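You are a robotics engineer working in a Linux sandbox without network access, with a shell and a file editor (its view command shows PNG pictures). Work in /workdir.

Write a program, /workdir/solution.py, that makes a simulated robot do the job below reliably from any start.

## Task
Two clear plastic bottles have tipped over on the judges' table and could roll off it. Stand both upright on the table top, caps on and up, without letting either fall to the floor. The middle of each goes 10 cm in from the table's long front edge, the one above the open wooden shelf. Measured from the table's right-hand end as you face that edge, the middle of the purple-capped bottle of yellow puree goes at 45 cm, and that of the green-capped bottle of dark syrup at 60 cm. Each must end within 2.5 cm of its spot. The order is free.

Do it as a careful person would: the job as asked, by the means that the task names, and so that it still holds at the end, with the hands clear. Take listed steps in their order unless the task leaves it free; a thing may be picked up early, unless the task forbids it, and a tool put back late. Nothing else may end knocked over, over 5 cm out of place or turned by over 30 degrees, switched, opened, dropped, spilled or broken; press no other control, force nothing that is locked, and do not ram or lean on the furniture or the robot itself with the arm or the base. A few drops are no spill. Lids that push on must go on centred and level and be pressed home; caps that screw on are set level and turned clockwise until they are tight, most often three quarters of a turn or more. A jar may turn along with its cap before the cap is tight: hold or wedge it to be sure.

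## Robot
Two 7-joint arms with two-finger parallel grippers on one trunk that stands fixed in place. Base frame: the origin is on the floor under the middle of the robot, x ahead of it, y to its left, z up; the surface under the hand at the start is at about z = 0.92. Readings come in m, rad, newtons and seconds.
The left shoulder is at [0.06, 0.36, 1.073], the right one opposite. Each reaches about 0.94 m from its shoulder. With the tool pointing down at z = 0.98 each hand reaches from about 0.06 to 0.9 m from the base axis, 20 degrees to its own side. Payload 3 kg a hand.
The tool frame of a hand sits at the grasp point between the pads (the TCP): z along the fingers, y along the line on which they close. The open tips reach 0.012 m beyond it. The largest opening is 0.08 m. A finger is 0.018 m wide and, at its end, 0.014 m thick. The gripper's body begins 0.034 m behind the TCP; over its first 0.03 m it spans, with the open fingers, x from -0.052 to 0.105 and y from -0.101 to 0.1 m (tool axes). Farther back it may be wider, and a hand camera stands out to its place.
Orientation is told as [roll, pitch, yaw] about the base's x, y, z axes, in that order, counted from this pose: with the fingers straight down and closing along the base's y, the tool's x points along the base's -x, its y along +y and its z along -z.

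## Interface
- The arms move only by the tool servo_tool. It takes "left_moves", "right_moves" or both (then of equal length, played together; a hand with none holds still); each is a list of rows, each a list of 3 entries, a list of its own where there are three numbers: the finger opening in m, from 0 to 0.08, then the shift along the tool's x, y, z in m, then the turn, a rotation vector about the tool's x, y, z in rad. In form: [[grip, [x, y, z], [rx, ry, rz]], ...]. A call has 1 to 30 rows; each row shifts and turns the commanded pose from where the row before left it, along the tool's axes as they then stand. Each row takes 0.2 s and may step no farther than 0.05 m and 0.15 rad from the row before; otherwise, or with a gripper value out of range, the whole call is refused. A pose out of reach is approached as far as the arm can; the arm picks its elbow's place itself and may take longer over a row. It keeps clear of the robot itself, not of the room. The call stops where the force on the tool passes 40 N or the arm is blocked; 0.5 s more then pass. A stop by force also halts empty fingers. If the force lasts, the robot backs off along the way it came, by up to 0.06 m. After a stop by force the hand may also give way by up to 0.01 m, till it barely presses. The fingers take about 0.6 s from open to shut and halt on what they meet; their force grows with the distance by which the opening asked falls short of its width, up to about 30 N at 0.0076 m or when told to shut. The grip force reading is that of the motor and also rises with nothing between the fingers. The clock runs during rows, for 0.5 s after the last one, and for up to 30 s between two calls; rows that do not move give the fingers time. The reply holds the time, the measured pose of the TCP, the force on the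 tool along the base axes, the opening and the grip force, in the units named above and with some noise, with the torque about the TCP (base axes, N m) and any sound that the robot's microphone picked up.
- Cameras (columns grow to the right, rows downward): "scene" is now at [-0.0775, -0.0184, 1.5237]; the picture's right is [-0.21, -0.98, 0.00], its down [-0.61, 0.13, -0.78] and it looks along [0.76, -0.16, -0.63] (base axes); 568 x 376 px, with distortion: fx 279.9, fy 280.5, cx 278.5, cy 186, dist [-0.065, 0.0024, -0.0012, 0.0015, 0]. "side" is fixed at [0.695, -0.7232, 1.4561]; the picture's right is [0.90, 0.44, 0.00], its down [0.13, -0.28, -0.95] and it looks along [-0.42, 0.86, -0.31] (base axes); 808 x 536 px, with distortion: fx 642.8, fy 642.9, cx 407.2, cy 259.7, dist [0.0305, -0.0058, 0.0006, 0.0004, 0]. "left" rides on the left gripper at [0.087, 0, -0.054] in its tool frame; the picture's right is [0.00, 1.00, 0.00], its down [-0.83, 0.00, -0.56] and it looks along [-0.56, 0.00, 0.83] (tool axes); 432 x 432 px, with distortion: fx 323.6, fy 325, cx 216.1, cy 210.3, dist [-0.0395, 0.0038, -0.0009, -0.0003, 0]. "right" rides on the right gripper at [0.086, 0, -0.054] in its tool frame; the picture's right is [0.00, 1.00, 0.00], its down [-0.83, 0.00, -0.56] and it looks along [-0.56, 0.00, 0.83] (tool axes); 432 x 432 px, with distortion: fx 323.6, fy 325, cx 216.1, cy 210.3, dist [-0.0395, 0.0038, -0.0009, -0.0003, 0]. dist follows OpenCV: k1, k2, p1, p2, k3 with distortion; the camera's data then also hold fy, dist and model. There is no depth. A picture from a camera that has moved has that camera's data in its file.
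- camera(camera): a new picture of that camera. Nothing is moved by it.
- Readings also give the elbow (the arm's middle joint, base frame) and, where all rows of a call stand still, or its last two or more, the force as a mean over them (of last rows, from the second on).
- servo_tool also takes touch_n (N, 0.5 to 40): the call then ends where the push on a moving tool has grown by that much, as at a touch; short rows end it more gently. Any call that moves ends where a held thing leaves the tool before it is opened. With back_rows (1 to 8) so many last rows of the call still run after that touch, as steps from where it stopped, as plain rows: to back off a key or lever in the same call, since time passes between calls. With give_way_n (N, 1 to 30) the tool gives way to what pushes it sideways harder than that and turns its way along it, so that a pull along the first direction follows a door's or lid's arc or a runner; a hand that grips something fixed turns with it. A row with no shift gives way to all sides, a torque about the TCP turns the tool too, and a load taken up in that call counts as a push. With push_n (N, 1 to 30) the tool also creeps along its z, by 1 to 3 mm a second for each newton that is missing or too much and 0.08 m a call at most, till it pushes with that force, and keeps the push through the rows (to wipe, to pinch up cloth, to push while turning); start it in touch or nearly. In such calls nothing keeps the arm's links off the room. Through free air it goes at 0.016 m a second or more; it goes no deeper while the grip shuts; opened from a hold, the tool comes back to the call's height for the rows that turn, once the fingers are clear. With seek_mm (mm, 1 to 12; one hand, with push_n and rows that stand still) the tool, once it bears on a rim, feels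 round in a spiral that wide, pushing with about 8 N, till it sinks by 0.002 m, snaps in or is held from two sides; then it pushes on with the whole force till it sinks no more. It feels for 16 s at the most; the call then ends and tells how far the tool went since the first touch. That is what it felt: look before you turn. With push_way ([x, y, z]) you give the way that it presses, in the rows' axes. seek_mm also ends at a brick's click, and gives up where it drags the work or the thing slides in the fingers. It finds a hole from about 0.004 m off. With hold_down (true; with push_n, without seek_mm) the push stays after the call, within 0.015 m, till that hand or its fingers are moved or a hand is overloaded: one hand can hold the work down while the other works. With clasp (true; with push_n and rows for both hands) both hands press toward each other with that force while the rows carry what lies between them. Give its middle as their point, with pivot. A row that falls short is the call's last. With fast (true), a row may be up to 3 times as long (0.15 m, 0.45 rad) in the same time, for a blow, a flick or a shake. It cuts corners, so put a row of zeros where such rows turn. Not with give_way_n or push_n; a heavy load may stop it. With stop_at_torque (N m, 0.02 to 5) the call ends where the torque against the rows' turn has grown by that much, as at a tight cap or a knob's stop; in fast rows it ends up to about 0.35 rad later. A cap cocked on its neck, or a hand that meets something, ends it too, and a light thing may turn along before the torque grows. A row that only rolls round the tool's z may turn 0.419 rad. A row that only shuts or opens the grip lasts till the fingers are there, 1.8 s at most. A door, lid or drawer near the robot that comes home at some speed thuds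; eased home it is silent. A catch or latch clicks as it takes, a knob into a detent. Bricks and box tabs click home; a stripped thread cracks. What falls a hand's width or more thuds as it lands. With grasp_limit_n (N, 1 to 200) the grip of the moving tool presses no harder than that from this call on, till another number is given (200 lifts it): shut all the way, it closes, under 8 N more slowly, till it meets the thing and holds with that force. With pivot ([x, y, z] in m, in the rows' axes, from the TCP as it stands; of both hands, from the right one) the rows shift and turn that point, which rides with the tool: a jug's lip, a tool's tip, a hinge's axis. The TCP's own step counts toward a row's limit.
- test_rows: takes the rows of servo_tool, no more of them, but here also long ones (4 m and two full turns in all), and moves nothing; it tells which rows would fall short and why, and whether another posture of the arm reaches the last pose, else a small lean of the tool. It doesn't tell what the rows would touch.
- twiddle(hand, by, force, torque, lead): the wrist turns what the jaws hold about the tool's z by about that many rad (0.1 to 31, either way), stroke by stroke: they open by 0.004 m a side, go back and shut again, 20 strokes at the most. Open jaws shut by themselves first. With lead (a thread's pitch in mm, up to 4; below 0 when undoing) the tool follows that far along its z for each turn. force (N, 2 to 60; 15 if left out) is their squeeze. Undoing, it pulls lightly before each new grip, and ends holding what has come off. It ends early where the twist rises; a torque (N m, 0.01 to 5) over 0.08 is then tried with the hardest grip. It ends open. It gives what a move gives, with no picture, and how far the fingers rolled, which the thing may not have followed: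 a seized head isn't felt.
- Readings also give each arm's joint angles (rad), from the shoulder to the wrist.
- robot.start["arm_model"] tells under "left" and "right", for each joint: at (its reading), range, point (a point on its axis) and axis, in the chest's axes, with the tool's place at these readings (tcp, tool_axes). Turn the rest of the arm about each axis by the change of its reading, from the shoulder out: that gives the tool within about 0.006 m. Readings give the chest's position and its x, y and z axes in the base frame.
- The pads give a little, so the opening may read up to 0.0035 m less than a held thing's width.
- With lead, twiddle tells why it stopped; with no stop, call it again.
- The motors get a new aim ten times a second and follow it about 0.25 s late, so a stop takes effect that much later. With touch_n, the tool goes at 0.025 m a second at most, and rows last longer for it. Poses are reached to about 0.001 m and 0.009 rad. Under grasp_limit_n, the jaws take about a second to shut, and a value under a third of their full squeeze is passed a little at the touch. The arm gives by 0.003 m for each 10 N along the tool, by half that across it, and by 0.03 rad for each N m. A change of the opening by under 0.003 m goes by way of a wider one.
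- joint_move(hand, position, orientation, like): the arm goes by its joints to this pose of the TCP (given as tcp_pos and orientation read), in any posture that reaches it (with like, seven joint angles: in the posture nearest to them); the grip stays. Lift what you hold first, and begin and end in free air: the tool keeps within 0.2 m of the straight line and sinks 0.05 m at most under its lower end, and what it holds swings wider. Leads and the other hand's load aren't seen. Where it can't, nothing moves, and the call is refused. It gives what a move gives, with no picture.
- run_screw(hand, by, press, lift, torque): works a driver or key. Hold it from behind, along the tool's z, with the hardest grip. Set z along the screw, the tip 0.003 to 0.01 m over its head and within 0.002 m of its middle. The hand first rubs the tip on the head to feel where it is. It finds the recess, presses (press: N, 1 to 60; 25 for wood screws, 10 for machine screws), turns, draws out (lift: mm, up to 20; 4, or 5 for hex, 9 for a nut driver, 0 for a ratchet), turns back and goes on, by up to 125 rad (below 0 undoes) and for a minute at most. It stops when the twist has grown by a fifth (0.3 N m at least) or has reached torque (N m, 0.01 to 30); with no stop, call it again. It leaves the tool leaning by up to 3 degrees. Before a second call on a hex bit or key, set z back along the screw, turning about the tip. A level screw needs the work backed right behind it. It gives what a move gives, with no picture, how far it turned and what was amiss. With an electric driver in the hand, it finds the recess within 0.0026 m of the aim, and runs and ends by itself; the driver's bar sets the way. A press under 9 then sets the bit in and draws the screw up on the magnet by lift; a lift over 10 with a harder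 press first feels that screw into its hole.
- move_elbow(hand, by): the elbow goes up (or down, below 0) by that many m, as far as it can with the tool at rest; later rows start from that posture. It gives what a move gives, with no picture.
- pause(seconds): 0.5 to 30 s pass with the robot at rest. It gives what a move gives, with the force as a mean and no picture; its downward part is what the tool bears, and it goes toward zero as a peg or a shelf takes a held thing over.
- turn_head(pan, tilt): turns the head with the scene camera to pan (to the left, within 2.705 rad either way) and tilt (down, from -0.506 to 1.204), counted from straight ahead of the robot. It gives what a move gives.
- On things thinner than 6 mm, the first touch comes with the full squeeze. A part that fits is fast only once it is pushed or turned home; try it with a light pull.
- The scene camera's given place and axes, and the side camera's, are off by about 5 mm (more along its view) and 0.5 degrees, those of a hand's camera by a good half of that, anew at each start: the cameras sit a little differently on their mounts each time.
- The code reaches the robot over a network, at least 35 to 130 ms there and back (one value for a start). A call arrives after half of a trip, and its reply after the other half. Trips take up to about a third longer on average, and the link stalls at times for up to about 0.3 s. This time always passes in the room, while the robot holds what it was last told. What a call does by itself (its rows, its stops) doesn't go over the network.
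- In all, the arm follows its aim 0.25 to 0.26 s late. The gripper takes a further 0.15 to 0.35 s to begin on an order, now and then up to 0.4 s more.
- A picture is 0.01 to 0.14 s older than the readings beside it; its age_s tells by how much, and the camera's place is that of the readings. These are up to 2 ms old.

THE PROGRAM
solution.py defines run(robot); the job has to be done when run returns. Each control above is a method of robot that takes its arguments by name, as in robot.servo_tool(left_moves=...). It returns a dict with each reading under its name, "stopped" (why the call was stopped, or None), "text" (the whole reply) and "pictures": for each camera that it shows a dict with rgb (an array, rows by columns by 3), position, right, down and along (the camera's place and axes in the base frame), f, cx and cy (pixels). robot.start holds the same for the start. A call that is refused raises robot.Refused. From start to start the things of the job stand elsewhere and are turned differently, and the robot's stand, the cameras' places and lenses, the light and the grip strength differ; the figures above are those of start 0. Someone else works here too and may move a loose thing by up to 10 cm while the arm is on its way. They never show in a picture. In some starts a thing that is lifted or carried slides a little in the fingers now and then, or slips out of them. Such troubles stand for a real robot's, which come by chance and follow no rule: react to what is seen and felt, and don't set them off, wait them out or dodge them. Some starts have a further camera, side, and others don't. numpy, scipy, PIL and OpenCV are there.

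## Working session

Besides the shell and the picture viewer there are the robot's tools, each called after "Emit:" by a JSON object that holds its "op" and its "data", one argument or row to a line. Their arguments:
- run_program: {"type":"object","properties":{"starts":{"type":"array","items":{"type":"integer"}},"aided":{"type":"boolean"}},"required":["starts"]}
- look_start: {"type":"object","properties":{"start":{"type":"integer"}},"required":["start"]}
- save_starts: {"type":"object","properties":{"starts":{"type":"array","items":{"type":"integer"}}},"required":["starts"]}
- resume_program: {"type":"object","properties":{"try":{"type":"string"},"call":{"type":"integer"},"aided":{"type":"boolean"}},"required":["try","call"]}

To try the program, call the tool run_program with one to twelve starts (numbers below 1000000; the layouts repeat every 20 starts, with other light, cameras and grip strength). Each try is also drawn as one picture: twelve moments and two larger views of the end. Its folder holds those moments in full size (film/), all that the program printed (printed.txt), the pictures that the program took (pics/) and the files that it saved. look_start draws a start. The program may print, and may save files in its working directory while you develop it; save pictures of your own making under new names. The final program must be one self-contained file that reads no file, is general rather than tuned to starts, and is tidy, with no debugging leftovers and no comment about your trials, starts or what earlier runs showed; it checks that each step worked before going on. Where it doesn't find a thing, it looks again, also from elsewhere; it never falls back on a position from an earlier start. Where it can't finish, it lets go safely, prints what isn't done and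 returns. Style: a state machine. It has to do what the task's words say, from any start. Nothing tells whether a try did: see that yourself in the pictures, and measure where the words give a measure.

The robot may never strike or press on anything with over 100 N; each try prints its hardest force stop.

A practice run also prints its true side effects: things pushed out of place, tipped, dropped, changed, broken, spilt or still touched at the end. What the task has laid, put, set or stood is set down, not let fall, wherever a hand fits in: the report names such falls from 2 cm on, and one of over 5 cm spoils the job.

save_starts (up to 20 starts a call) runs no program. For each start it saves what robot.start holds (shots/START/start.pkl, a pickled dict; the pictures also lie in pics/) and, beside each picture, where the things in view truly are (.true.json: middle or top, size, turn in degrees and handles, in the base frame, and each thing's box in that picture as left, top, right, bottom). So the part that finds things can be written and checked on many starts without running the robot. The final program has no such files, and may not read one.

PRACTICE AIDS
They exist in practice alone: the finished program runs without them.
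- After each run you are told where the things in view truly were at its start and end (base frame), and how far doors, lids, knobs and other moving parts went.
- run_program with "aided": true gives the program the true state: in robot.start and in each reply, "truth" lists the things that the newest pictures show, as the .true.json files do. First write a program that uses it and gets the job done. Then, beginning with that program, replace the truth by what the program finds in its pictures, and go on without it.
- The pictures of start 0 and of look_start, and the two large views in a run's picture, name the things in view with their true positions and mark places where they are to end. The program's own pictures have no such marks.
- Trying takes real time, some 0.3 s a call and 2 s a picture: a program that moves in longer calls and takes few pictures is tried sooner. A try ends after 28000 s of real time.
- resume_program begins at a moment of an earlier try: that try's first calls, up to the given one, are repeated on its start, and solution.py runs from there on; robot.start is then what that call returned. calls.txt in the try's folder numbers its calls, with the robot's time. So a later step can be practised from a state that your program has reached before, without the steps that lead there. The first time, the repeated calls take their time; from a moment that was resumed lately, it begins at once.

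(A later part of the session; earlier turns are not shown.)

Emit:
{"op": "run_program", "data": {
  "starts": [1,2,3,4,5,6,7,8],
  "aided": true
}}

```text
start 1: the program ran to its end; ended at 72 s after 50 calls; force stops 0; side effects: none; picture: runs/004_start1/film.png
truly, at the start (base frame, m): puree bottle middle [0.367, -0.046, 0.949], turned -90.0 degrees; table front edge top [0.335, 0.28, 0.92], turned -90.0 degrees; syrup bottle middle [0.391, 0.096, 0.949], turned -85.0 degrees; wide-knob glass cloche middle [0.591, 0.234, 1.126], turned -90.0 degrees; diffuser cover middle [0.567, 0.209, 1.055], turned -90.0 degrees; diffuser cover middle [0.565, 0.039, 1.055], turned -90.0 degrees; mist diffuser middle [0.567, 0.209, 1.034], turned -90.0 degrees; mist diffuser middle [0.565, 0.039, 1.034], turned -90.0 degrees; aroma glass middle [0.649, 0.21, 1.044], turned -90.0 degrees; aroma glass middle [0.564, 0.291, 1.044], turned -90.0 degrees; aroma glass middle [0.648, 0.259, 1.044], turned -90.0 degrees; aroma glass middle [0.613, 0.293, 1.044], turned -90.0 degrees; second mist switch middle [0.487, 0.03, 0.97], turned to 50.0 degrees (shut 0.0, open 50.0); first mist switch middle [0.487, 0.23, 0.97], turned to 50.0 degrees (shut 0.0, open 50.0); black vapour stand middle [0.596, 0.13, 0.963], turned -90.0 degrees; round-knob glass cloche middle [0.618, -0.296, 1.05], turned -90.0 degrees
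truly, at the end (base frame, m): puree bottle middle [0.31, -0.251, 1.004], turned -71.0 degrees; table front edge top [0.335, 0.28, 0.92], turned -90.0 degrees; syrup bottle middle [0.309, -0.099, 1.004], turned -16.0 degrees; lid middle [0.309, -0.099, 1.083], turned -16.0 degrees; diffuser cover middle [0.565, 0.039, 1.055], turned -90.0 degrees; wide-knob glass cloche middle [0.591, 0.234, 1.126], turned -90.0 degrees; diffuser cover middle [0.567, 0.209, 1.055], turned -90.0 degrees; second mist switch middle [0.487, 0.03, 0.97], turned to 50.0 degrees (shut 0.0, open 50.0); mist diffuser middle [0.565, 0.039, 1.034], turned -90.0 degrees; first mist switch middle [0.487, 0.23, 0.97], turned to 50.0 degrees (shut 0.0, open 50.0); mist diffuser middle [0.567, 0.209, 1.034], turned -90.0 degrees; lid middle [0.31, -0.251, 1.083], turned -71.0 degrees; aroma glass middle [0.564, 0.291, 1.044], turned -90.0 degrees; black vapour stand middle [0.596, 0.13, 0.963], turned -90.0 degrees; aroma glass middle [0.649, 0.21, 1.044], turned -90.0 degrees; aroma glass middle [0.613, 0.293, 1.044], turned -90.0 degrees
truly, parts that move: second mist switch turns from 0 (shut) to 50 (open) degrees: 50 at the start, 50 to 50 on the way, 50 at the end; first mist switch turns from 0 (shut) to 50 (open) degrees: 50 at the start, 50 to 50 on the way, 50 at the end
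.949], 90, -85.0)]  []
above 44.0 [0.401 0.097 1.009] e [ 0.2  0.  -0.4] Fz -0.2 0.0801 0.0 [('p', [0.31, -0.251, 1.004], 0, -71.0), ('s', [0.391, 0.096, 0.949], 90, -85.0)]  []
down 47.0 [0.401 0.097 0.949] e [0.2 0.2 0.1] Fz -0.1 0.0801 0.1 [('p', [0.31, -0.251, 1.004], 0, -71.0), ('s', [0.391, 0.096, 0.949], 90, -85.0)]  []
grip 48.7 [0.401 0.097 0.949] e [0.2 0.  0. ] Fz 0.23 0.0559 33.0 [('p', [0.31, -0.251, 1.004], 0, -71.0), ('s', [0.391, 0.096, 0.948], 90, -85.0)]  []
lift 50.3 [0.361 0.094 0.969] e [ 0.3  0.7 -0.1] Fz -3.1 0.0559 33.0 [('p', [0.31, -0.251, 1.004], 0, -71.0), ('s', [0.351, 0.093, 0.968], 90, -85.0)]  []
turn1 52.1 [0.354 0.068 0.988] e [-0.   0.1  0.5] Fz -3.3 0.0559 33.1 [('p', [0.31, -0.251, 1.004], 0, -71.0), ('s', [0.345, 0.064, 0.99], 75, -71.0)]  []
turn2 53.8 [0.347 0.043 1.003] e [-0.2  0.5  0.8] Fz -3.5 0.0559 32.7 [('p', [0.31, -0.251, 1.004], 0, -71.0), ('s', [0.341, 0.036, 1.007], 60, -56.0)]  []
turn3 55.5 [0.342 0.016 1.015] e [ 0.8 -0.3  1.8] Fz -3.1 0.0559 32.8 [('p', [0.31, -0.251, 1.004], 0, -71.0), ('s', [0.338, 0.009, 1.021], 45, -41.0)]  []
turn4 57.3 [ 0.335 -0.009  1.019] e [1.  0.1 0.6] Fz -3.2 0.0559 32.8 [('p', [0.31, -0.251, 1.004], 0, -71.0), ('s', [0.334, -0.015, 1.028], 30, -25.0)]  []
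turn5 59.0 [ 0.327 -0.035  1.02 ] e [0.3 0.4 1.1] Fz -3.7 0.0559 32.8 [('p', [0.31, -0.251, 1.004], 0, -71.0), ('s', [0.327, -0.038, 1.03], 15, -15.0)]  []
turn6 60.3 [ 0.321 -0.061  1.015] e [0.4 0.6 0.6] Fz -3.4 0.0559 33.3 [('p', [0.31, -0.251, 1.004], 0, -71.0), ('s', [0.321, -0.061, 1.025], 1, -16.0)]  []
over 61.4 [ 0.311 -0.099  1.014] e [0.8 1.1 0.4] Fz -3.0 0.0559 32.4 [('p', [0.31, -0.251, 1.004], 0, -71.0), ('s', [0.311, -0.1, 1.025], 1, -16.0)]  []
set 63.8 [ 0.31  -0.099  0.994] e [-0.2  1.3  9.7] Fz -0.4 0.0559 33.3 [('p', [0.31, -0.251, 1.004], 0, -71.0), ('s', [0.31, -0.099, 1.004], 1, -16.0)] stopped in row 9 (left hand): the force on the tool changed by as much as was asked; the commanded pose now lies on the row's line, as far along as the tool got []
grip 65.0 [ 0.31  -0.099  0.994] e [0.  0.  0.1] Fz -0.33 0.08 0.1 [('p', [0.31, -0.251, 1.004], 0, -71.0), ('s', [0.309, -0.099, 1.004], 0, -16.0)]  []
back 67.8 [ 0.31  -0.02   1.144] e [ 0.  -1.1  0.1] Fz 1.1 0.08 0.1 [('p', [0.31, -0.251, 1.004], 0, -71.0), ('s', [0.309, -0.099, 1.004], 0, -16.0)]  []
home 72.2 [0.311 0.101 1.294] e [ 1.6 -0.2  0.3] Fz -0.1 0.08 0.0 [('p', [0.31, -0.251, 1.004], 0, -71.0), ('s', [0.309, -0.099, 1.004], 0, -16.0)]  []

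start 2: the program ran to its end; ended at 71 s after 50 calls; force stops 0; side effects: none; picture: runs/004_start2/film.png
truly, at the start (base frame, m): puree bottle middle [0.417, -0.046, 0.949], turned -90.0 degrees; table front edge top [0.385, 0.28, 0.92], turned -90.0 degrees; syrup bottle middle [0.441, 0.096, 0.949], turned -85.0 degrees; round-knob glass cloche middle [0.668, -0.296, 1.05], turned -90.0 degrees; wide-knob glass cloche middle [0.641, 0.234, 1.126], turned -90.0 degrees; diffuser cover middle [0.615, 0.039, 1.055], turned -90.0 degrees; diffuser cover middle [0.617, 0.209, 1.055], turned -90.0 degrees
truly, at the end (base frame, m): puree bottle middle [0.36, -0.25, 1.004], turned -72.0 degrees; table front edge top [0.385, 0.28, 0.92], turned -90.0 degrees; syrup bottle middle [0.36, -0.099, 1.004], turned -15.0 degrees; lid middle [0.36, -0.099, 1.083], turned -15.0 degrees; diffuser cover middle [0.615, 0.039, 1.055], turned -90.0 degrees; wide-knob glass cloche middle [0.641, 0.234, 1.126], turned -90.0 degrees; diffuser cover middle [0.617, 0.209, 1.055], turned -90.0 degrees; mist diffuser middle [0.615, 0.039, 1.034], turned -90.0 degrees; mist diffuser middle [0.617, 0.209, 1.034], turned -90.0 degrees; lid middle [0.36, -0.25, 1.083], turned -72.0 degrees; aroma glass middle [0.614, 0.291, 1.044], turned -90.0 degrees; black vapour stand middle [0.646, 0.13, 0.963], turned -90.0 degrees; aroma glass middle [0.699, 0.21, 1.044], turned -90.0 degrees; aroma glass middle [0.663, 0.293, 1.044], turned -90.0 degrees; black photo camera middle [0.548, -0.568, 0.976], turned -165.0 degrees
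truly, parts that move: second mist switch turns from 0 (shut) to 50 (open) degrees: 50 at the start, 50 to 50 on the way, 50 at the end; first mist switch turns from 0 (shut) to 50 (open) degrees: 50 at the start, 50 to 50 on the way, 50 at the end
0.096, 0.949], 90, -85.0)]  []
above 42.6 [0.451 0.097 1.009] e [-0.1  0.1  0.2] Fz 0.8 0.0799 0.0 [('p', [0.36, -0.25, 1.004], 0, -72.0), ('s', [0.441, 0.096, 0.949], 90, -85.0)]  []
down 45.6 [0.452 0.096 0.948] e [ 0.8 -1.  -0.6] Fz 0.3 0.0799 0.1 [('p', [0.36, -0.25, 1.004], 0, -72.0), ('s', [0.441, 0.096, 0.949], 90, -85.0)]  []
grip 47.4 [0.452 0.096 0.948] e [ 0.8 -1.  -0.6] Fz 0.16 0.0559 28.3 [('p', [0.36, -0.25, 1.004], 0, -72.0), ('s', [0.441, 0.095, 0.948], 90, -85.0)]  []
lift 49.1 [0.411 0.094 0.97 ] e [-0.4  0.9  1.4] Fz -2.5 0.0559 27.6 [('p', [0.36, -0.25, 1.004], 0, -72.0), ('s', [0.4, 0.093, 0.97], 90, -85.0)]  []
turn1 50.9 [0.403 0.07  0.989] e [-1.3  1.1  1.3] Fz -2.5 0.0559 27.8 [('p', [0.36, -0.25, 1.004], 0, -72.0), ('s', [0.393, 0.065, 0.991], 75, -71.0)]  []
turn2 52.6 [0.396 0.044 1.002] e [-0.9  1.5 -0.4] Fz -2.7 0.0559 27.9 [('p', [0.36, -0.25, 1.004], 0, -72.0), ('s', [0.389, 0.038, 1.007], 60, -56.0)]  []
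turn3 54.4 [0.389 0.017 1.012] e [-1.4  0.3 -0.3] Fz -3.6 0.0559 28.1 [('p', [0.36, -0.25, 1.004], 0, -72.0), ('s', [0.385, 0.01, 1.02], 45, -41.0)]  []
turn4 56.2 [ 0.383 -0.009  1.019] e [-1.   0.3  0.6] Fz -3.4 0.0559 28.4 [('p', [0.36, -0.25, 1.004], 0, -72.0), ('s', [0.382, -0.014, 1.028], 31, -25.0)]  []
turn5 57.8 [ 0.377 -0.034  1.02 ] e [-0.1  0.8  0.9] Fz -4.7 0.0559 27.4 [('p', [0.36, -0.25, 1.004], 0, -72.0), ('s', [0.377, -0.037, 1.03], 15, -15.0)]  []
turn6 59.2 [ 0.37  -0.06   1.014] e [ 0.3  0.8 -0.2] Fz -2.6 0.0559 27.9 [('p', [0.36, -0.25, 1.004], 0, -72.0), ('s', [0.37, -0.06, 1.024], 0, -15.0)]  []
over 60.3 [ 0.359 -0.1    1.014] e [-1.   0.2  0.4] Fz -2.6 0.0559 27.7 [('p', [0.36, -0.25, 1.004], 0, -72.0), ('s', [0.359, -0.1, 1.025], 0, -15.0)]  []
set 62.8 [ 0.36  -0.099  0.993] e [0.1 1.  9.2] Fz -0.9 0.0559 27.7 [('p', [0.36, -0.25, 1.004], 0, -72.0), ('s', [0.36, -0.099, 1.004], 0, -15.0)] stopped in row 10 (left hand): the force on the tool changed by as much as was asked; the commanded pose now lies on the row's line, as far along as the tool got []
grip 64.0 [ 0.36  -0.099  0.993] e [0. 0. 0.] Fz -0.12 0.0801 0.0 [('p', [0.36, -0.25, 1.004], 0, -72.0), ('s', [0.36, -0.099, 1.004], 0, -15.0)]  []
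back 66.8 [ 0.361 -0.019  1.143] e [ 1.1 -0.2 -0.6] Fz 0.6 0.0801 0.0 [('p', [0.36, -0.25, 1.004], 0, -72.0), ('s', [0.36, -0.099, 1.004], 0, -15.0)]  []
home 71.3 [0.36  0.101 1.293] e [ 0.  -0.2 -0.2] Fz 0.2 0.0801 0.0 [('p', [0.36, -0.25, 1.004], 0, -72.0), ('s', [0.36, -0.099, 1.004], 0, -15.0)]  []

start 3: the program ran to its end; ended at 73 s after 50 calls; force stops 0; side effects: none; picture: runs/004_start3/film.png
truly, at the start (base frame, m): puree bottle middle [0.467, 0.003, 0.949], turned -90.0 degrees; table front edge top [0.435, 0.33, 0.92], turned -90.0 degrees; syrup bottle middle [0.491, 0.147, 0.949], turned -85.0 degrees; wide-knob glass cloche middle [0.691, 0.284, 1.126], turned -90.0 degrees; diffuser cover middle [0.665, 0.089, 1.055], turned -90.0 degrees
truly, at the end (base frame, m): puree bottle middle [0.409, -0.201, 1.004], turned -72.0 degrees; table front edge top [0.435, 0.33, 0.92], turned -90.0 degrees; syrup bottle middle [0.411, -0.05, 1.004], turned -14.0 degrees; lid middle [0.411, -0.05, 1.083], turned -14.0 degrees; diffuser cover middle [0.665, 0.089, 1.055], turned -90.0 degrees; wide-knob glass cloche middle [0.691, 0.284, 1.126], turned -90.0 degrees; diffuser cover middle [0.667, 0.259, 1.055], turned -90.0 degrees; mist diffuser middle [0.665, 0.089, 1.034], turned -90.0 degrees; first mist switch middle [0.587, 0.28, 0.97], turned to 50.0 degrees (shut 0.0, open 50.0); mist diffuser middle [0.667, 0.259, 1.034], turned -90.0 degrees; lid middle [0.409, -0.201, 1.083], turned -72.0 degrees; aroma glass middle [0.664, 0.341, 1.044], turned -90.0 degrees; black vapour stand middle [0.696, 0.18, 0.963], turned -90.0 degrees; aroma glass middle [0.749, 0.26, 1.044], turned -90.0 degrees; aroma glass middle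 [0.713, 0.343, 1.044], turned -90.0 degrees
truly, parts that move: second mist switch turns from 0 (shut) to 50 (open) degrees: 50 at the start, 50 to 50 on the way, 50 at the end; first mist switch turns from 0 (shut) to 50 (open) degrees: 50 at the start, 50 to 50 on the way, 50 at the end
0, -85.0)]  []
above 44.0 [0.502 0.148 1.009] e [1.1 0.  0.2] Fz 0.4 0.0799 0.0 [('p', [0.409, -0.201, 1.004], 0, -72.0), ('s', [0.491, 0.147, 0.949], 90, -85.0)]  []
down 47.0 [0.502 0.148 0.949] e [1.  0.3 0.2] Fz 0.8 0.0799 0.0 [('p', [0.409, -0.201, 1.004], 0, -72.0), ('s', [0.491, 0.147, 0.949], 90, -85.0)]  []
grip 49.6 [0.502 0.148 0.949] e [1.  0.3 0.3] Fz 0.53 0.0561 29.9 [('p', [0.409, -0.201, 1.004], 0, -72.0), ('s', [0.491, 0.147, 0.948], 90, -85.0)]  []
lift 51.2 [0.462 0.144 0.969] e [ 0.9  0.  -0.3] Fz -3.2 0.0561 30.2 [('p', [0.409, -0.201, 1.004], 0, -72.0), ('s', [0.451, 0.143, 0.968], 90, -85.0)]  []
turn1 53.0 [0.456 0.118 0.987] e [ 1.2 -0.4 -0.5] Fz -3.1 0.0561 30.0 [('p', [0.409, -0.201, 1.004], 0, -72.0), ('s', [0.446, 0.114, 0.989], 75, -70.0)]  []
turn2 54.7 [0.449 0.093 1.002] e [ 0.9  0.  -0. ] Fz -3.5 0.0561 30.2 [('p', [0.409, -0.201, 1.004], 0, -72.0), ('s', [0.442, 0.086, 1.007], 60, -55.0)]  []
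turn3 56.5 [0.443 0.067 1.012] e [ 1.4  0.3 -0.5] Fz -2.6 0.0561 30.1 [('p', [0.409, -0.201, 1.004], 0, -72.0), ('s', [0.439, 0.06, 1.019], 45, -39.0)]  []
turn4 58.2 [0.436 0.041 1.018] e [ 1.3  0.2 -0.1] Fz -2.3 0.0561 30.0 [('p', [0.409, -0.201, 1.004], 0, -72.0), ('s', [0.435, 0.035, 1.028], 30, -23.0)]  []
turn5 59.8 [0.428 0.016 1.018] e [ 1.2  0.8 -0.6] Fz -3.4 0.0561 30.5 [('p', [0.409, -0.201, 1.004], 0, -72.0), ('s', [0.429, 0.012, 1.029], 15, -13.0)]  []
turn6 61.1 [ 0.421 -0.011  1.014] e [0.7 0.  0.1] Fz -2.5 0.0561 30.1 [('p', [0.409, -0.201, 1.004], 0, -72.0), ('s', [0.421, -0.012, 1.025], 0, -14.0)]  []
over 62.1 [ 0.412 -0.05   1.014] e [ 1.6 -0.  -0.1] Fz -3.9 0.0561 30.0 [('p', [0.409, -0.201, 1.004], 0, -72.0), ('s', [0.412, -0.051, 1.025], 1, -14.0)]  []
set 64.6 [ 0.411 -0.05   0.993] e [1.2 0.5 9.2] Fz -1.8 0.0561 29.3 [('p', [0.409, -0.201, 1.004], 0, -72.0), ('s', [0.411, -0.051, 1.004], 0, -14.0)] stopped in row 9 (left hand): the force on the tool changed by as much as was asked; the commanded pose now lies on the row's line, as far along as the tool got []
grip 65.7 [ 0.411 -0.05   0.993] e [0. 0. 0.] Fz -0.19 0.0802 0.1 [('p', [0.409, -0.201, 1.004], 0, -72.0), ('s', [0.411, -0.05, 1.004], 0, -14.0)]  []
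back 68.6 [0.41  0.031 1.143] e [-0.7  0.2  0.1] Fz 0.2 0.0802 0.0 [('p', [0.409, -0.201, 1.004], 0, -72.0), ('s', [0.411, -0.05, 1.004], 0, -14.0)]  []
home 73.1 [0.41  0.151 1.293] e [-0.9  0.7 -0.5] Fz 0.1 0.0802 0.0 [('p', [0.409, -0.201, 1.004], 0, -72.0), ('s', [0.411, -0.05, 1.004], 0, -14.0)]  []

start 4: the program ran to its end; ended at 72 s after 50 calls; force stops 0; side effects: none; picture: runs/004_start4/film.png
truly, at the start (base frame, m): puree bottle middle [0.417, 0.004, 0.949], turned -90.0 degrees; table front edge top [0.385, 0.33, 0.92], turned -90.0 degrees; syrup bottle middle [0.441, 0.146, 0.949], turned -85.0 degrees; wide-knob glass cloche middle [0.641, 0.284, 1.126], turned -90.0 degrees; diffuser cover middle [0.617, 0.259, 1.055], turned -90.0 degrees; diffuser cover middle [0.615, 0.089, 1.055], turned -90.0 degrees; round-knob glass cloche middle [0.668, -0.246, 1.05], turned -90.0 degrees; aroma glass middle [0.614, 0.341, 1.044], turned -90.0 degrees; mist diffuser middle [0.617, 0.259, 1.034], turned -90.0 degrees; mist diffuser middle [0.615, 0.089, 1.034], turned -90.0 degrees; first mist switch middle [0.537, 0.28, 0.97], turned to 50.0 degrees (shut 0.0, open 50.0); aroma glass middle [0.663, 0.343, 1.044], turned -90.0 degrees; aroma glass middle [0.699, 0.26, 1.044], turned -90.0 degrees; second mist switch middle [0.537, 0.08, 0.97], turned to 50.0 degrees (shut 0.0, open 50.0)
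truly, at the end (base frame, m): puree bottle middle [0.359, -0.201, 1.004], turned -71.0 degrees; table front edge top [0.385, 0.33, 0.92], turned -90.0 degrees; syrup bottle middle [0.36, -0.05, 1.004], turned -15.0 degrees; lid middle [0.36, -0.05, 1.083], turned -15.0 degrees; diffuser cover middle [0.615, 0.089, 1.055], turned -90.0 degrees; wide-knob glass cloche middle [0.641, 0.284, 1.126], turned -90.0 degrees; diffuser cover middle [0.617, 0.259, 1.055], turned -90.0 degrees; mist diffuser middle [0.615, 0.089, 1.034], turned -90.0 degrees; first mist switch middle [0.537, 0.28, 0.97], turned to 50.0 degrees (shut 0.0, open 50.0); mist diffuser middle [0.617, 0.259, 1.034], turned -90.0 degrees; lid middle [0.359, -0.201, 1.083], turned -71.0 degrees; aroma glass middle [0.614, 0.341, 1.044], turned -90.0 degrees; black vapour stand middle [0.646, 0.18, 0.963], turned -90.0 degrees; aroma glass middle [0.699, 0.26, 1.044], turned -90.0 degrees; aroma glass middle [0.663, 0.343, 1.044], turned -90.0 degrees
truly, parts that move: first mist switch turns from 0 (shut) to 50 (open) degrees: 50 at the start, 50 to 50 on the way, 50 at the end; second mist switch turns from 0 (shut) to 50 (open) degrees: 50 at the start, 50 to 50 on the way, 50 at the end
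, -85.0)]  []
above 43.4 [0.451 0.147 1.01 ] e [ 0.  -0.2  0.5] Fz -0.9 0.08 0.1 [('p', [0.359, -0.201, 1.004], 0, -71.0), ('s', [0.441, 0.146, 0.949], 90, -85.0)]  []
down 46.3 [0.451 0.147 0.949] e [ 0.   0.2 -0.3] Fz 0.0 0.08 0.1 [('p', [0.359, -0.201, 1.004], 0, -71.0), ('s', [0.441, 0.146, 0.949], 90, -85.0)]  []
grip 48.0 [0.451 0.147 0.949] e [ 0.1  0.2 -0.4] Fz -0.16 0.0559 20.2 [('p', [0.359, -0.201, 1.004], 0, -71.0), ('s', [0.441, 0.146, 0.948], 90, -85.0)]  []
lift 49.6 [0.413 0.144 0.968] e [ 1.5  0.2 -0.6] Fz -3.7 0.0559 20.0 [('p', [0.359, -0.201, 1.004], 0, -71.0), ('s', [0.402, 0.143, 0.968], 90, -85.0)]  []
turn1 51.4 [0.406 0.119 0.988] e [0.5 1.1 0.4] Fz -2.7 0.0559 20.2 [('p', [0.359, -0.201, 1.004], 0, -71.0), ('s', [0.397, 0.115, 0.99], 75, -70.0)]  []
turn2 53.2 [0.4   0.093 1.002] e [ 0.9  0.6 -0. ] Fz -2.9 0.0559 19.8 [('p', [0.359, -0.201, 1.004], 0, -71.0), ('s', [0.393, 0.086, 1.007], 60, -56.0)]  []
turn3 55.0 [0.392 0.067 1.013] e [ 0.3  1.1 -0.2] Fz -2.1 0.0559 20.2 [('p', [0.359, -0.201, 1.004], 0, -71.0), ('s', [0.388, 0.061, 1.019], 45, -41.0)]  []
turn4 56.8 [0.385 0.041 1.019] e [0.5 0.6 0.7] Fz -3.7 0.0559 19.9 [('p', [0.359, -0.201, 1.004], 0, -71.0), ('s', [0.384, 0.036, 1.028], 30, -25.0)]  []
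turn5 58.4 [0.378 0.016 1.019] e [0.4 1.4 0. ] Fz -3.7 0.0559 19.7 [('p', [0.359, -0.201, 1.004], 0, -71.0), ('s', [0.378, 0.013, 1.029], 15, -15.0)]  []
turn6 59.7 [ 0.37  -0.011  1.014] e [-0.1  0.6 -0.3] Fz -3.7 0.0559 19.3 [('p', [0.359, -0.201, 1.004], 0, -71.0), ('s', [0.37, -0.011, 1.024], 0, -15.0)]  []
over 60.8 [ 0.36  -0.048  1.014] e [-0.2  1.6  0.3] Fz -3.3 0.0559 20.0 [('p', [0.359, -0.201, 1.004], 0, -71.0), ('s', [0.36, -0.049, 1.024], 0, -15.0)]  []
set 63.3 [ 0.36  -0.049  0.994] e [0.2 0.8 9.9] Fz -0.2 0.0559 20.2 [('p', [0.359, -0.201, 1.004], 0, -71.0), ('s', [0.36, -0.05, 1.004], 0, -15.0)] stopped in row 10 (left hand): the force on the tool changed by as much as was asked; the commanded pose now lies on the row's line, as far along as the tool got []
grip 64.7 [ 0.359 -0.049  0.994] e [-0.7 -0.2  0. ] Fz 0.07 0.0797 0.1 [('p', [0.359, -0.201, 1.004], 0, -71.0), ('s', [0.36, -0.05, 1.004], 0, -15.0)]  []
back 67.5 [0.36  0.03  1.144] e [ 0.2 -0.6  0.2] Fz 0.0 0.0797 0.1 [('p', [0.359, -0.201, 1.004], 0, -71.0), ('s', [0.36, -0.05, 1.004], 0, -15.0)]  []
home 72.0 [0.359 0.15  1.293] e [-0.5 -0.5 -0.5] Fz -0.6 0.0797 0.0 [('p', [0.359, -0.201, 1.004], 0, -71.0), ('s', [0.36, -0.05, 1.004], 0, -15.0)]  []

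start 5: the program ran to its end; ended at 71 s after 50 calls; force stops 0; side effects: none; picture: runs/004_start5/film.png
truly, at the start (base frame, m): puree bottle middle [0.417, 0.054, 0.949], turned -90.0 degrees; table front edge top [0.385, 0.38, 0.92], turned -90.0 degrees; syrup bottle middle [0.441, 0.196, 0.949], turned -85.0 degrees; wide-knob glass cloche middle [0.641, 0.334, 1.126], turned -90.0 degrees; diffuser cover middle [0.615, 0.139, 1.055], turned -90.0 degrees; diffuser cover middle [0.617, 0.309, 1.055], turned -90.0 degrees; round-knob glass cloche middle [0.668, -0.196, 1.05], turned -90.0 degrees
truly, at the end (base frame, m): puree bottle middle [0.36, -0.151, 1.004], turned -71.0 degrees; table front edge top [0.385, 0.38, 0.92], turned -90.0 degrees; syrup bottle middle [0.36, 0.0, 1.004], turned -15.0 degrees; lid middle [0.36, 0.0, 1.083], turned -15.0 degrees; diffuser cover middle [0.615, 0.139, 1.055], turned -90.0 degrees; wide-knob glass cloche middle [0.641, 0.334, 1.126], turned -90.0 degrees; diffuser cover middle [0.617, 0.309, 1.055], turned -90.0 degrees; mist diffuser middle [0.615, 0.139, 1.034], turned -90.0 degrees; mist diffuser middle [0.617, 0.309, 1.034], turned -90.0 degrees; lid middle [0.36, -0.151, 1.083], turned -71.0 degrees; aroma glass middle [0.614, 0.391, 1.044], turned -90.0 degrees; black photo camera middle [0.517, -0.468, 0.976], turned -165.0 degrees; black vapour stand middle [0.646, 0.23, 0.963], turned -90.0 degrees; aroma glass middle [0.699, 0.31, 1.044], turned -90.0 degrees; aroma glass middle [0.663, 0.393, 1.044], turned -90.0 degrees
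truly, parts that move: second mist switch turns from 0 (shut) to 50 (open) degrees: 50 at the start, 50 to 50 on the way, 50 at the end; first mist switch turns from 0 (shut) to 50 (open) degrees: 50 at the start, 50 to 50 on the way, 50 at the end
0.441, 0.196, 0.949], 90, -85.0)]  []
above 41.9 [0.451 0.197 1.009] e [-0.1 -0.2 -0.4] Fz 0.0 0.0798 0.1 [('p', [0.36, -0.151, 1.004], 0, -71.0), ('s', [0.441, 0.196, 0.949], 90, -85.0)]  []
down 44.9 [0.451 0.197 0.948] e [-0.1  0.4 -1.3] Fz -0.2 0.0798 0.3 [('p', [0.36, -0.151, 1.004], 0, -71.0), ('s', [0.441, 0.196, 0.949], 90, -85.0)]  []
grip 46.8 [0.451 0.197 0.948] e [-0.1  0.5 -1.3] Fz 0.47 0.0557 23.1 [('p', [0.36, -0.151, 1.004], 0, -71.0), ('s', [0.441, 0.197, 0.948], 90, -85.0)]  []
lift 48.4 [0.411 0.194 0.969] e [-0.1  0.4 -0.4] Fz -3.1 0.0557 23.0 [('p', [0.36, -0.151, 1.004], 0, -71.0), ('s', [0.401, 0.193, 0.969], 90, -85.0)]  []
turn1 50.2 [0.404 0.169 0.987] e [ 0.1  0.7 -0.4] Fz -2.7 0.0557 23.1 [('p', [0.36, -0.151, 1.004], 0, -71.0), ('s', [0.396, 0.165, 0.99], 75, -70.0)]  []
turn2 52.0 [0.398 0.142 1.002] e [ 0.5 -0.   0.2] Fz -2.9 0.0557 23.4 [('p', [0.36, -0.151, 1.004], 0, -71.0), ('s', [0.392, 0.137, 1.007], 60, -56.0)]  []
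turn3 53.8 [0.391 0.117 1.012] e [ 0.7  0.3 -0.9] Fz -4.0 0.0557 23.1 [('p', [0.36, -0.151, 1.004], 0, -71.0), ('s', [0.388, 0.111, 1.019], 45, -40.0)]  []
turn4 55.5 [0.384 0.091 1.018] e [ 0.1  0.5 -1. ] Fz -3.2 0.0557 23.1 [('p', [0.36, -0.151, 1.004], 0, -71.0), ('s', [0.383, 0.086, 1.026], 30, -25.0)]  []
turn5 57.1 [0.377 0.065 1.018] e [-0.1  0.4 -0.7] Fz -2.5 0.0557 23.1 [('p', [0.36, -0.151, 1.004], 0, -71.0), ('s', [0.377, 0.063, 1.028], 15, -14.0)]  []
turn6 58.5 [0.37  0.039 1.014] e [0.3 0.4 0.1] Fz -2.9 0.0557 23.1 [('p', [0.36, -0.151, 1.004], 0, -71.0), ('s', [0.37, 0.039, 1.024], 0, -15.0)]  []
over 59.5 [0.359 0.    1.014] e [-0.8  0.3 -0.5] Fz -3.3 0.0557 23.2 [('p', [0.36, -0.151, 1.004], 0, -71.0), ('s', [0.359, 0.0, 1.023], 0, -15.0)]  []
set 62.0 [ 0.36  -0.     0.994] e [ 0.5 -0.3 10.2] Fz -1.3 0.0557 22.9 [('p', [0.36, -0.151, 1.004], 0, -71.0), ('s', [0.36, 0.0, 1.004], 0, -15.0)] stopped in row 9 (left hand): the force on the tool changed by as much as was asked; the commanded pose now lies on the row's line, as far along as the tool got []
grip 63.2 [ 0.36  -0.     0.994] e [ 0.  -0.1  0.1] Fz -0.54 0.0798 0.0 [('p', [0.36, -0.151, 1.004], 0, -71.0), ('s', [0.36, 0.0, 1.004], 0, -15.0)]  []
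back 66.1 [0.36  0.08  1.145] e [0.  0.3 0.2] Fz 0.3 0.0798 0.1 [('p', [0.36, -0.151, 1.004], 0, -71.0), ('s', [0.36, 0.0, 1.004], 0, -15.0)]  []
home 70.5 [0.36  0.201 1.294] e [ 0.   1.7 -0.3] Fz 0.1 0.0798 0.1 [('p', [0.36, -0.151, 1.004], 0, -71.0), ('s', [0.36, 0.0, 1.004], 0, -15.0)]  []

start 6: the program ran to its end; ended at 71 s after 50 calls; force stops 0; side effects: puree bottle was dropped, not set down; picture: runs/004_start6/film.png
truly, at the start (base frame, m): puree bottle middle [0.467, 0.004, 0.949], turned -90.0 degrees; table front edge top [0.435, 0.33, 0.92], turned -90.0 degrees; syrup bottle middle [0.491, 0.146, 0.949], turned -85.0 degrees; wide-knob glass cloche middle [0.691, 0.284, 1.126], turned -90.0 degrees
truly, at the end (base frame, m): puree bottle middle [0.203, -0.365, 0.029], turned -102.0 degrees; table front edge top [0.435, 0.33, 0.92], turned -90.0 degrees; syrup bottle middle [0.411, -0.05, 1.004], turned -16.0 degrees; lid middle [0.411, -0.05, 1.083], turned -16.0 degrees; diffuser cover middle [0.665, 0.089, 1.055], turned -90.0 degrees; wide-knob glass cloche middle [0.691, 0.284, 1.126], turned -90.0 degrees; diffuser cover middle [0.667, 0.259, 1.055], turned -90.0 degrees; mist diffuser middle [0.665, 0.089, 1.034], turned -90.0 degrees; first mist switch middle [0.587, 0.28, 0.97], turned to 50.0 degrees (shut 0.0, open 50.0); mist diffuser middle [0.667, 0.259, 1.034], turned -90.0 degrees; aroma glass middle [0.664, 0.341, 1.044], turned -90.0 degrees; black vapour stand middle [0.696, 0.18, 0.963], turned -90.0 degrees; aroma glass middle [0.749, 0.26, 1.044], turned -90.0 degrees; aroma glass middle [0.713, 0.343, 1.044], turned -90.0 degrees
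truly, parts that move: second mist switch turns from 0 (shut) to 50 (open) degrees: 50 at the start, 50 to 50 on the way, 50 at the end; first mist switch turns from 0 (shut) to 50 (open) degrees: 50 at the start, 50 to 50 on the way, 50 at the end
bove 41.9 [0.502 0.147 1.012] e [ 0.7 -0.2  3.4] Fz -0.5 0.08 0.1 [('p', [0.203, -0.365, 0.029], 90, -102.0), ('s', [0.491, 0.146, 0.949], 90, -85.0)]  []
down 44.9 [0.504 0.146 0.952] e [ 3.3 -0.5  2.5] Fz 0.8 0.08 0.1 [('p', [0.203, -0.365, 0.029], 90, -102.0), ('s', [0.491, 0.146, 0.949], 90, -85.0)]  []
grip 46.8 [0.504 0.146 0.951] e [ 3.4 -0.4  2. ] Fz 0.06 0.056 33.0 [('p', [0.203, -0.365, 0.029], 90, -102.0), ('s', [0.491, 0.145, 0.948], 90, -85.0)]  []
lift 48.5 [0.464 0.144 0.971] e [2.7 1.  2.1] Fz -3.3 0.056 34.1 [('p', [0.203, -0.365, 0.029], 90, -102.0), ('s', [0.45, 0.143, 0.968], 90, -85.0)]  []
turn1 50.3 [0.458 0.12  0.99 ] e [1.4 1.4 3.1] Fz -2.2 0.056 33.9 [('p', [0.203, -0.365, 0.029], 90, -102.0), ('s', [0.445, 0.115, 0.991], 76, -71.0)]  []
turn2 52.2 [0.45  0.094 1.003] e [0.9 1.4 1.3] Fz -2.8 0.056 34.0 [('p', [0.203, -0.365, 0.029], 90, -102.0), ('s', [0.441, 0.085, 1.008], 60, -56.0)]  []
turn3 54.0 [0.443 0.068 1.014] e [1.  1.7 1.7] Fz -3.0 0.056 34.4 [('p', [0.203, -0.365, 0.029], 90, -102.0), ('s', [0.438, 0.058, 1.022], 45, -41.0)]  []
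turn4 55.8 [0.437 0.042 1.019] e [1.5 1.3 0.1] Fz -3.9 0.0559 34.1 [('p', [0.203, -0.365, 0.029], 90, -102.0), ('s', [0.435, 0.033, 1.029], 31, -25.0)]  []
turn5 57.4 [0.428 0.017 1.019] e [-0.   2.  -0.4] Fz -2.5 0.0559 33.6 [('p', [0.203, -0.365, 0.029], 90, -102.0), ('s', [0.428, 0.011, 1.031], 16, -15.0)]  []
turn6 58.8 [ 0.422 -0.01   1.014] e [1.1 0.9 0.3] Fz -2.7 0.0559 33.9 [('p', [0.203, -0.365, 0.029], 90, -102.0), ('s', [0.422, -0.013, 1.028], 1, -16.0)]  []
over 59.9 [ 0.409 -0.048  1.014] e [-0.9  2.4  0.4] Fz -2.9 0.0559 34.1 [('p', [0.203, -0.365, 0.029], 90, -102.0), ('s', [0.409, -0.05, 1.028], 1, -16.0)]  []
set 62.6 [ 0.41  -0.048  0.991] e [0.5 1.7 7. ] Fz -3.5 0.0559 34.0 [('p', [0.203, -0.365, 0.029], 90, -102.0), ('s', [0.41, -0.051, 1.004], 1, -16.0)] stopped in row 11 (left hand): the force on the tool changed by as much as was asked; the commanded pose now lies on the row's line, as far along as the tool got []
grip 63.8 [ 0.411 -0.048  0.991] e [ 0.1  0.  -0.1] Fz -0.74 0.08 0.0 [('p', [0.203, -0.365, 0.029], 90, -102.0), ('s', [0.411, -0.05, 1.004], 0, -16.0)]  []
back 66.7 [0.411 0.032 1.14 ] e [ 0.3  0.7 -0.5] Fz 0.4 0.08 0.1 [('p', [0.203, -0.365, 0.029], 90, -102.0), ('s', [0.411, -0.05, 1.004], 0, -16.0)]  []
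home 71.1 [0.411 0.152 1.29 ] e [ 0.7  0.4 -0.6] Fz -0.7 0.08 0.0 [('p', [0.203, -0.365, 0.029], 90, -102.0), ('s', [0.411, -0.05, 1.004], 0, -16.0)]  []

start 7: the program ran to its end; ended at 72 s after 50 calls; force stops 0; side effects: none; picture: runs/004_start7/film.png
truly, at the start (base frame, m): puree bottle middle [0.367, 0.004, 0.949], turned -90.0 degrees; table front edge top [0.335, 0.33, 0.92], turned -90.0 degrees; syrup bottle middle [0.391, 0.146, 0.949], turned -85.0 degrees; wide-knob glass cloche middle [0.591, 0.284, 1.126], turned -90.0 degrees; diffuser cover middle [0.567, 0.259, 1.055], turned -90.0 degrees; diffuser cover middle [0.565, 0.089, 1.055], turned -90.0 degrees; round-knob glass cloche middle [0.618, -0.246, 1.05], turned -90.0 degrees; mist diffuser middle [0.567, 0.259, 1.034], turned -90.0 degrees; aroma glass middle [0.564, 0.341, 1.044], turned -90.0 degrees; mist diffuser middle [0.565, 0.089, 1.034], turned -90.0 degrees; aroma glass middle [0.649, 0.26, 1.044], turned -90.0 degrees; aroma glass middle [0.613, 0.343, 1.044], turned -90.0 degrees; aroma glass middle [0.648, 0.309, 1.044], turned -90.0 degrees; first mist switch middle [0.487, 0.28, 0.97], turned to 50.0 degrees (shut 0.0, open 50.0); second mist switch middle [0.487, 0.08, 0.97], turned to 50.0 degrees (shut 0.0, open 50.0); black vapour stand middle [0.596, 0.18, 0.963], turned -90.0 degrees
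truly, at the end (base frame, m): puree bottle middle [0.31, -0.2, 1.004], turned -72.0 degrees; table front edge top [0.335, 0.33, 0.92], turned -90.0 degrees; syrup bottle middle [0.309, -0.05, 1.004], turned -15.0 degrees; lid middle [0.309, -0.05, 1.083], turned -15.0 degrees; diffuser cover middle [0.565, 0.089, 1.055], turned -90.0 degrees; wide-knob glass cloche middle [0.591, 0.284, 1.126], turned -90.0 degrees; diffuser cover middle [0.567, 0.259, 1.055], turned -90.0 degrees; second mist switch middle [0.487, 0.08, 0.97], turned to 50.0 degrees (shut 0.0, open 50.0); mist diffuser middle [0.565, 0.089, 1.034], turned -90.0 degrees; black photo camera middle [0.386, -0.518, 0.976], turned -165.0 degrees; first mist switch middle [0.487, 0.28, 0.97], turned to 50.0 degrees (shut 0.0, open 50.0); mist diffuser middle [0.567, 0.259, 1.034], turned -90.0 degrees; lid middle [0.31, -0.2, 1.083], turned -72.0 degrees; aroma glass middle [0.564, 0.341, 1.044], turned -90.0 degrees; black vapour stand middle [0.596, 0.18, 0.963], turned -90.0 degrees; aroma glass middle [0.649, 0.26, 1.044], turned -90.0 degrees
truly, parts that move: first mist switch turns from 0 (shut) to 50 (open) degrees: 50 at the start, 50 to 50 on the way, 50 at the end; second mist switch turns from 0 (shut) to 50 (open) degrees: 50 at the start, 50 to 50 on the way, 50 at the end
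', [0.391, 0.146, 0.949], 90, -85.0)]  []
above 43.2 [0.4   0.148 1.009] e [-1.   1.5 -0.3] Fz 0.6 0.0799 0.1 [('p', [0.31, -0.2, 1.004], 0, -72.0), ('s', [0.391, 0.146, 0.949], 90, -85.0)]  []
down 46.2 [0.399 0.147 0.948] e [-1.6  0.3 -1. ] Fz -0.3 0.0799 0.0 [('p', [0.31, -0.2, 1.004], 0, -72.0), ('s', [0.391, 0.146, 0.949], 90, -85.0)]  []
grip 47.9 [0.4   0.147 0.948] e [-1.5  0.3 -1. ] Fz -0.07 0.0558 26.1 [('p', [0.31, -0.2, 1.004], 0, -72.0), ('s', [0.391, 0.147, 0.948], 90, -85.0)]  []
lift 49.6 [0.361 0.144 0.968] e [-0.4  0.4 -1. ] Fz -3.6 0.0558 26.4 [('p', [0.31, -0.2, 1.004], 0, -72.0), ('s', [0.352, 0.143, 0.968], 90, -85.0)]  []
turn1 51.5 [0.353 0.118 0.987] e [-1.   0.3 -0.6] Fz -2.5 0.0558 25.8 [('p', [0.31, -0.2, 1.004], 0, -72.0), ('s', [0.345, 0.115, 0.989], 75, -71.0)]  []
turn2 53.3 [0.347 0.093 1.002] e [ 0.   0.7 -0.4] Fz -2.6 0.0558 25.4 [('p', [0.31, -0.2, 1.004], 0, -72.0), ('s', [0.342, 0.088, 1.006], 60, -56.0)]  []
turn3 55.3 [0.34  0.066 1.012] e [-0.5 -0.1 -0.6] Fz -3.6 0.0558 26.1 [('p', [0.31, -0.2, 1.004], 0, -72.0), ('s', [0.337, 0.061, 1.018], 45, -40.0)]  []
turn4 57.1 [0.334 0.04  1.019] e [-0.1 -0.1  0.2] Fz -3.6 0.0558 25.6 [('p', [0.31, -0.2, 1.004], 0, -72.0), ('s', [0.333, 0.036, 1.026], 30, -24.0)]  []
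turn5 58.7 [0.327 0.016 1.019] e [-0.2  1.1 -0.1] Fz -3.0 0.0558 26.1 [('p', [0.31, -0.2, 1.004], 0, -72.0), ('s', [0.327, 0.014, 1.027], 15, -15.0)]  []
turn6 60.1 [ 0.32  -0.011  1.014] e [-0.4  0.2 -0.2] Fz -2.3 0.0558 26.4 [('p', [0.31, -0.2, 1.004], 0, -72.0), ('s', [0.32, -0.011, 1.022], 0, -15.0)]  []
over 61.3 [ 0.309 -0.05   1.014] e [-0.6  0.3 -0.5] Fz -2.5 0.0558 25.8 [('p', [0.31, -0.2, 1.004], 0, -72.0), ('s', [0.31, -0.049, 1.022], 0, -15.0)]  []
set 63.6 [ 0.309 -0.05   0.995] e [-0.5 -0.  11.4] Fz -1.1 0.0558 25.8 [('p', [0.31, -0.2, 1.004], 0, -72.0), ('s', [0.309, -0.05, 1.004], 0, -15.0)] stopped in row 9 (left hand): the force on the tool changed by as much as was asked; the commanded pose now lies on the row's line, as far along as the tool got []
grip 64.9 [ 0.31  -0.05   0.995] e [0.1 0.  0. ] Fz -0.3 0.0799 0.0 [('p', [0.31, -0.2, 1.004], 0, -72.0), ('s', [0.309, -0.05, 1.004], 0, -15.0)]  []
back 67.8 [0.309 0.031 1.146] e [-0.6  1.1  0.3] Fz -0.1 0.0799 0.1 [('p', [0.31, -0.2, 1.004], 0, -72.0), ('s', [0.309, -0.05, 1.004], 0, -15.0)]  []
home 72.3 [0.31  0.15  1.295] e [ 0.3 -0.2 -0.5] Fz 0.9 0.0799 0.0 [('p', [0.31, -0.2, 1.004], 0, -72.0), ('s', [0.309, -0.05, 1.004], 0, -15.0)]  []

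start 8: the program ran to its end; ended at 72 s after 50 calls; force stops 0; side effects: none; picture: runs/004_start8/film.png
truly, at the start (base frame, m): puree bottle middle [0.467, 0.004, 0.949], turned -90.0 degrees; table front edge top [0.435, 0.33, 0.92], turned -90.0 degrees; syrup bottle middle [0.491, 0.146, 0.949], turned -85.0 degrees; wide-knob glass cloche middle [0.691, 0.284, 1.126], turned -90.0 degrees; diffuser cover middle [0.667, 0.259, 1.055], turned -90.0 degrees; diffuser cover middle [0.665, 0.089, 1.055], turned -90.0 degrees; lid middle [0.412, 0.14, 0.949], turned -85.0 degrees; mist diffuser middle [0.667, 0.259, 1.034], turned -90.0 degrees; mist diffuser middle [0.665, 0.089, 1.034], turned -90.0 degrees; aroma glass middle [0.664, 0.341, 1.044], turned -90.0 degrees; first mist switch middle [0.587, 0.28, 0.97], turned to 50.0 degrees (shut 0.0, open 50.0); second mist switch middle [0.587, 0.08, 0.97], turned to 50.0 degrees (shut 0.0, open 50.0); aroma glass middle [0.713, 0.343, 1.044], turned -90.0 degrees; aroma glass middle [0.749, 0.26, 1.044], turned -90.0 degrees; lid middle [0.388, 0.003, 0.949], turned -90.0 degrees
truly, at the end (base frame, m): puree bottle middle [0.41, -0.201, 1.004], turned -71.0 degrees; table front edge top [0.435, 0.33, 0.92], turned -90.0 degrees; syrup bottle middle [0.409, -0.051, 1.004], turned -14.0 degrees; lid middle [0.409, -0.051, 1.083], turned -14.0 degrees; diffuser cover middle [0.665, 0.089, 1.055], turned -90.0 degrees; wide-knob glass cloche middle [0.691, 0.284, 1.126], turned -90.0 degrees; diffuser cover middle [0.667, 0.259, 1.055], turned -90.0 degrees; second mist switch middle [0.587, 0.08, 0.97], turned to 50.0 degrees (shut 0.0, open 50.0); mist diffuser middle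 [0.665, 0.089, 1.034], turned -90.0 degrees; first mist switch middle [0.587, 0.28, 0.97], turned to 50.0 degrees (shut 0.0, open 50.0); mist diffuser middle [0.667, 0.259, 1.034], turned -90.0 degrees; lid middle [0.41, -0.201, 1.083], turned -71.0 degrees; aroma glass middle [0.664, 0.341, 1.044], turned -90.0 degrees; black vapour stand middle [0.696, 0.18, 0.963], turned -90.0 degrees; aroma glass middle [0.749, 0.26, 1.044], turned -90.0 degrees; aroma glass middle [0.713, 0.343, 1.044], turned -90.0 degrees
truly, parts that move: first mist switch turns from 0 (shut) to 50 (open) degrees: 50 at the start, 50 to 50 on the way, 50 at the end; second mist switch turns from 0 (shut) to 50 (open) degrees: 50 at the start, 50 to 50 on the way, 50 at the end
.949], 90, -85.0)]  []
above 42.8 [0.5   0.149 1.011] e [-0.7  2.6  2. ] Fz 0.4 0.0799 0.0 [('p', [0.41, -0.201, 1.004], 0, -71.0), ('s', [0.491, 0.146, 0.949], 90, -85.0)]  []
down 45.8 [0.5   0.149 0.949] e [-0.7  2.   0.4] Fz 1.0 0.0799 0.1 [('p', [0.41, -0.201, 1.004], 0, -71.0), ('s', [0.491, 0.146, 0.949], 90, -85.0)]  []
grip 47.5 [0.5   0.149 0.949] e [-0.7  1.9  0.4] Fz 0.32 0.056 21.2 [('p', [0.41, -0.201, 1.004], 0, -71.0), ('s', [0.491, 0.148, 0.948], 90, -85.0)]  []
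lift 49.3 [0.461 0.144 0.968] e [-0.1  0.6 -0.8] Fz -3.1 0.056 21.1 [('p', [0.41, -0.201, 1.004], 0, -71.0), ('s', [0.451, 0.143, 0.967], 90, -85.0)]  []
turn1 51.1 [0.455 0.118 0.985] e [ 0.3  0.4 -1.8] Fz -2.4 0.056 20.8 [('p', [0.41, -0.201, 1.004], 0, -71.0), ('s', [0.446, 0.115, 0.987], 75, -70.0)]  []
turn2 52.9 [0.447 0.093 1.001] e [-0.4  1.  -1. ] Fz -2.8 0.056 20.8 [('p', [0.41, -0.201, 1.004], 0, -71.0), ('s', [0.44, 0.087, 1.005], 60, -56.0)]  []
turn3 54.7 [0.44  0.068 1.013] e [-1.1  1.1 -0.2] Fz -3.0 0.056 21.4 [('p', [0.41, -0.201, 1.004], 0, -71.0), ('s', [0.436, 0.061, 1.019], 45, -40.0)]  []
turn4 56.5 [0.433 0.042 1.017] e [-1.2  1.7 -1.2] Fz -3.5 0.056 20.9 [('p', [0.41, -0.201, 1.004], 0, -71.0), ('s', [0.431, 0.037, 1.025], 30, -24.0)]  []
turn5 58.1 [0.425 0.015 1.018] e [-2.3  0.8 -0.8] Fz -3.6 0.056 20.8 [('p', [0.41, -0.201, 1.004], 0, -71.0), ('s', [0.425, 0.012, 1.027], 15, -14.0)]  []
turn6 59.5 [ 0.419 -0.01   1.013] e [-1.   1.5 -0.8] Fz -3.2 0.056 21.2 [('p', [0.41, -0.201, 1.004], 0, -71.0), ('s', [0.419, -0.011, 1.023], 0, -14.0)]  []
over 60.7 [ 0.41  -0.05   1.012] e [-0.3  0.4 -1.8] Fz -3.6 0.056 21.3 [('p', [0.41, -0.201, 1.004], 0, -71.0), ('s', [0.41, -0.051, 1.022], 0, -14.0)]  []
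set 63.0 [ 0.41  -0.05   0.995] e [-0.2  0.3 10.6] Fz -0.8 0.056 21.6 [('p', [0.41, -0.201, 1.004], 0, -71.0), ('s', [0.41, -0.051, 1.004], 0, -14.0)] stopped in row 9 (left hand): the force on the tool changed by as much as was asked; the commanded pose now lies on the row's line, as far along as the tool got []
grip 64.2 [ 0.409 -0.049  0.994] e [-1.1  0.3 -0.2] Fz -0.25 0.08 0.1 [('p', [0.41, -0.201, 1.004], 0, -71.0), ('s', [0.409, -0.051, 1.004], 0, -14.0)]  []
back 67.2 [0.408 0.033 1.143] e [-0.9  2.3 -1.3] Fz -0.4 0.08 0.0 [('p', [0.41, -0.201, 1.004], 0, -71.0), ('s', [0.409, -0.051, 1.004], 0, -14.0)]  []
home 71.8 [0.409 0.153 1.294] e [ 0.   2.2 -0.2] Fz 0.8 0.08 0.0 [('p', [0.41, -0.201, 1.004], 0, -71.0), ('s', [0.409, -0.051, 1.004], 0, -14.0)]  []
```

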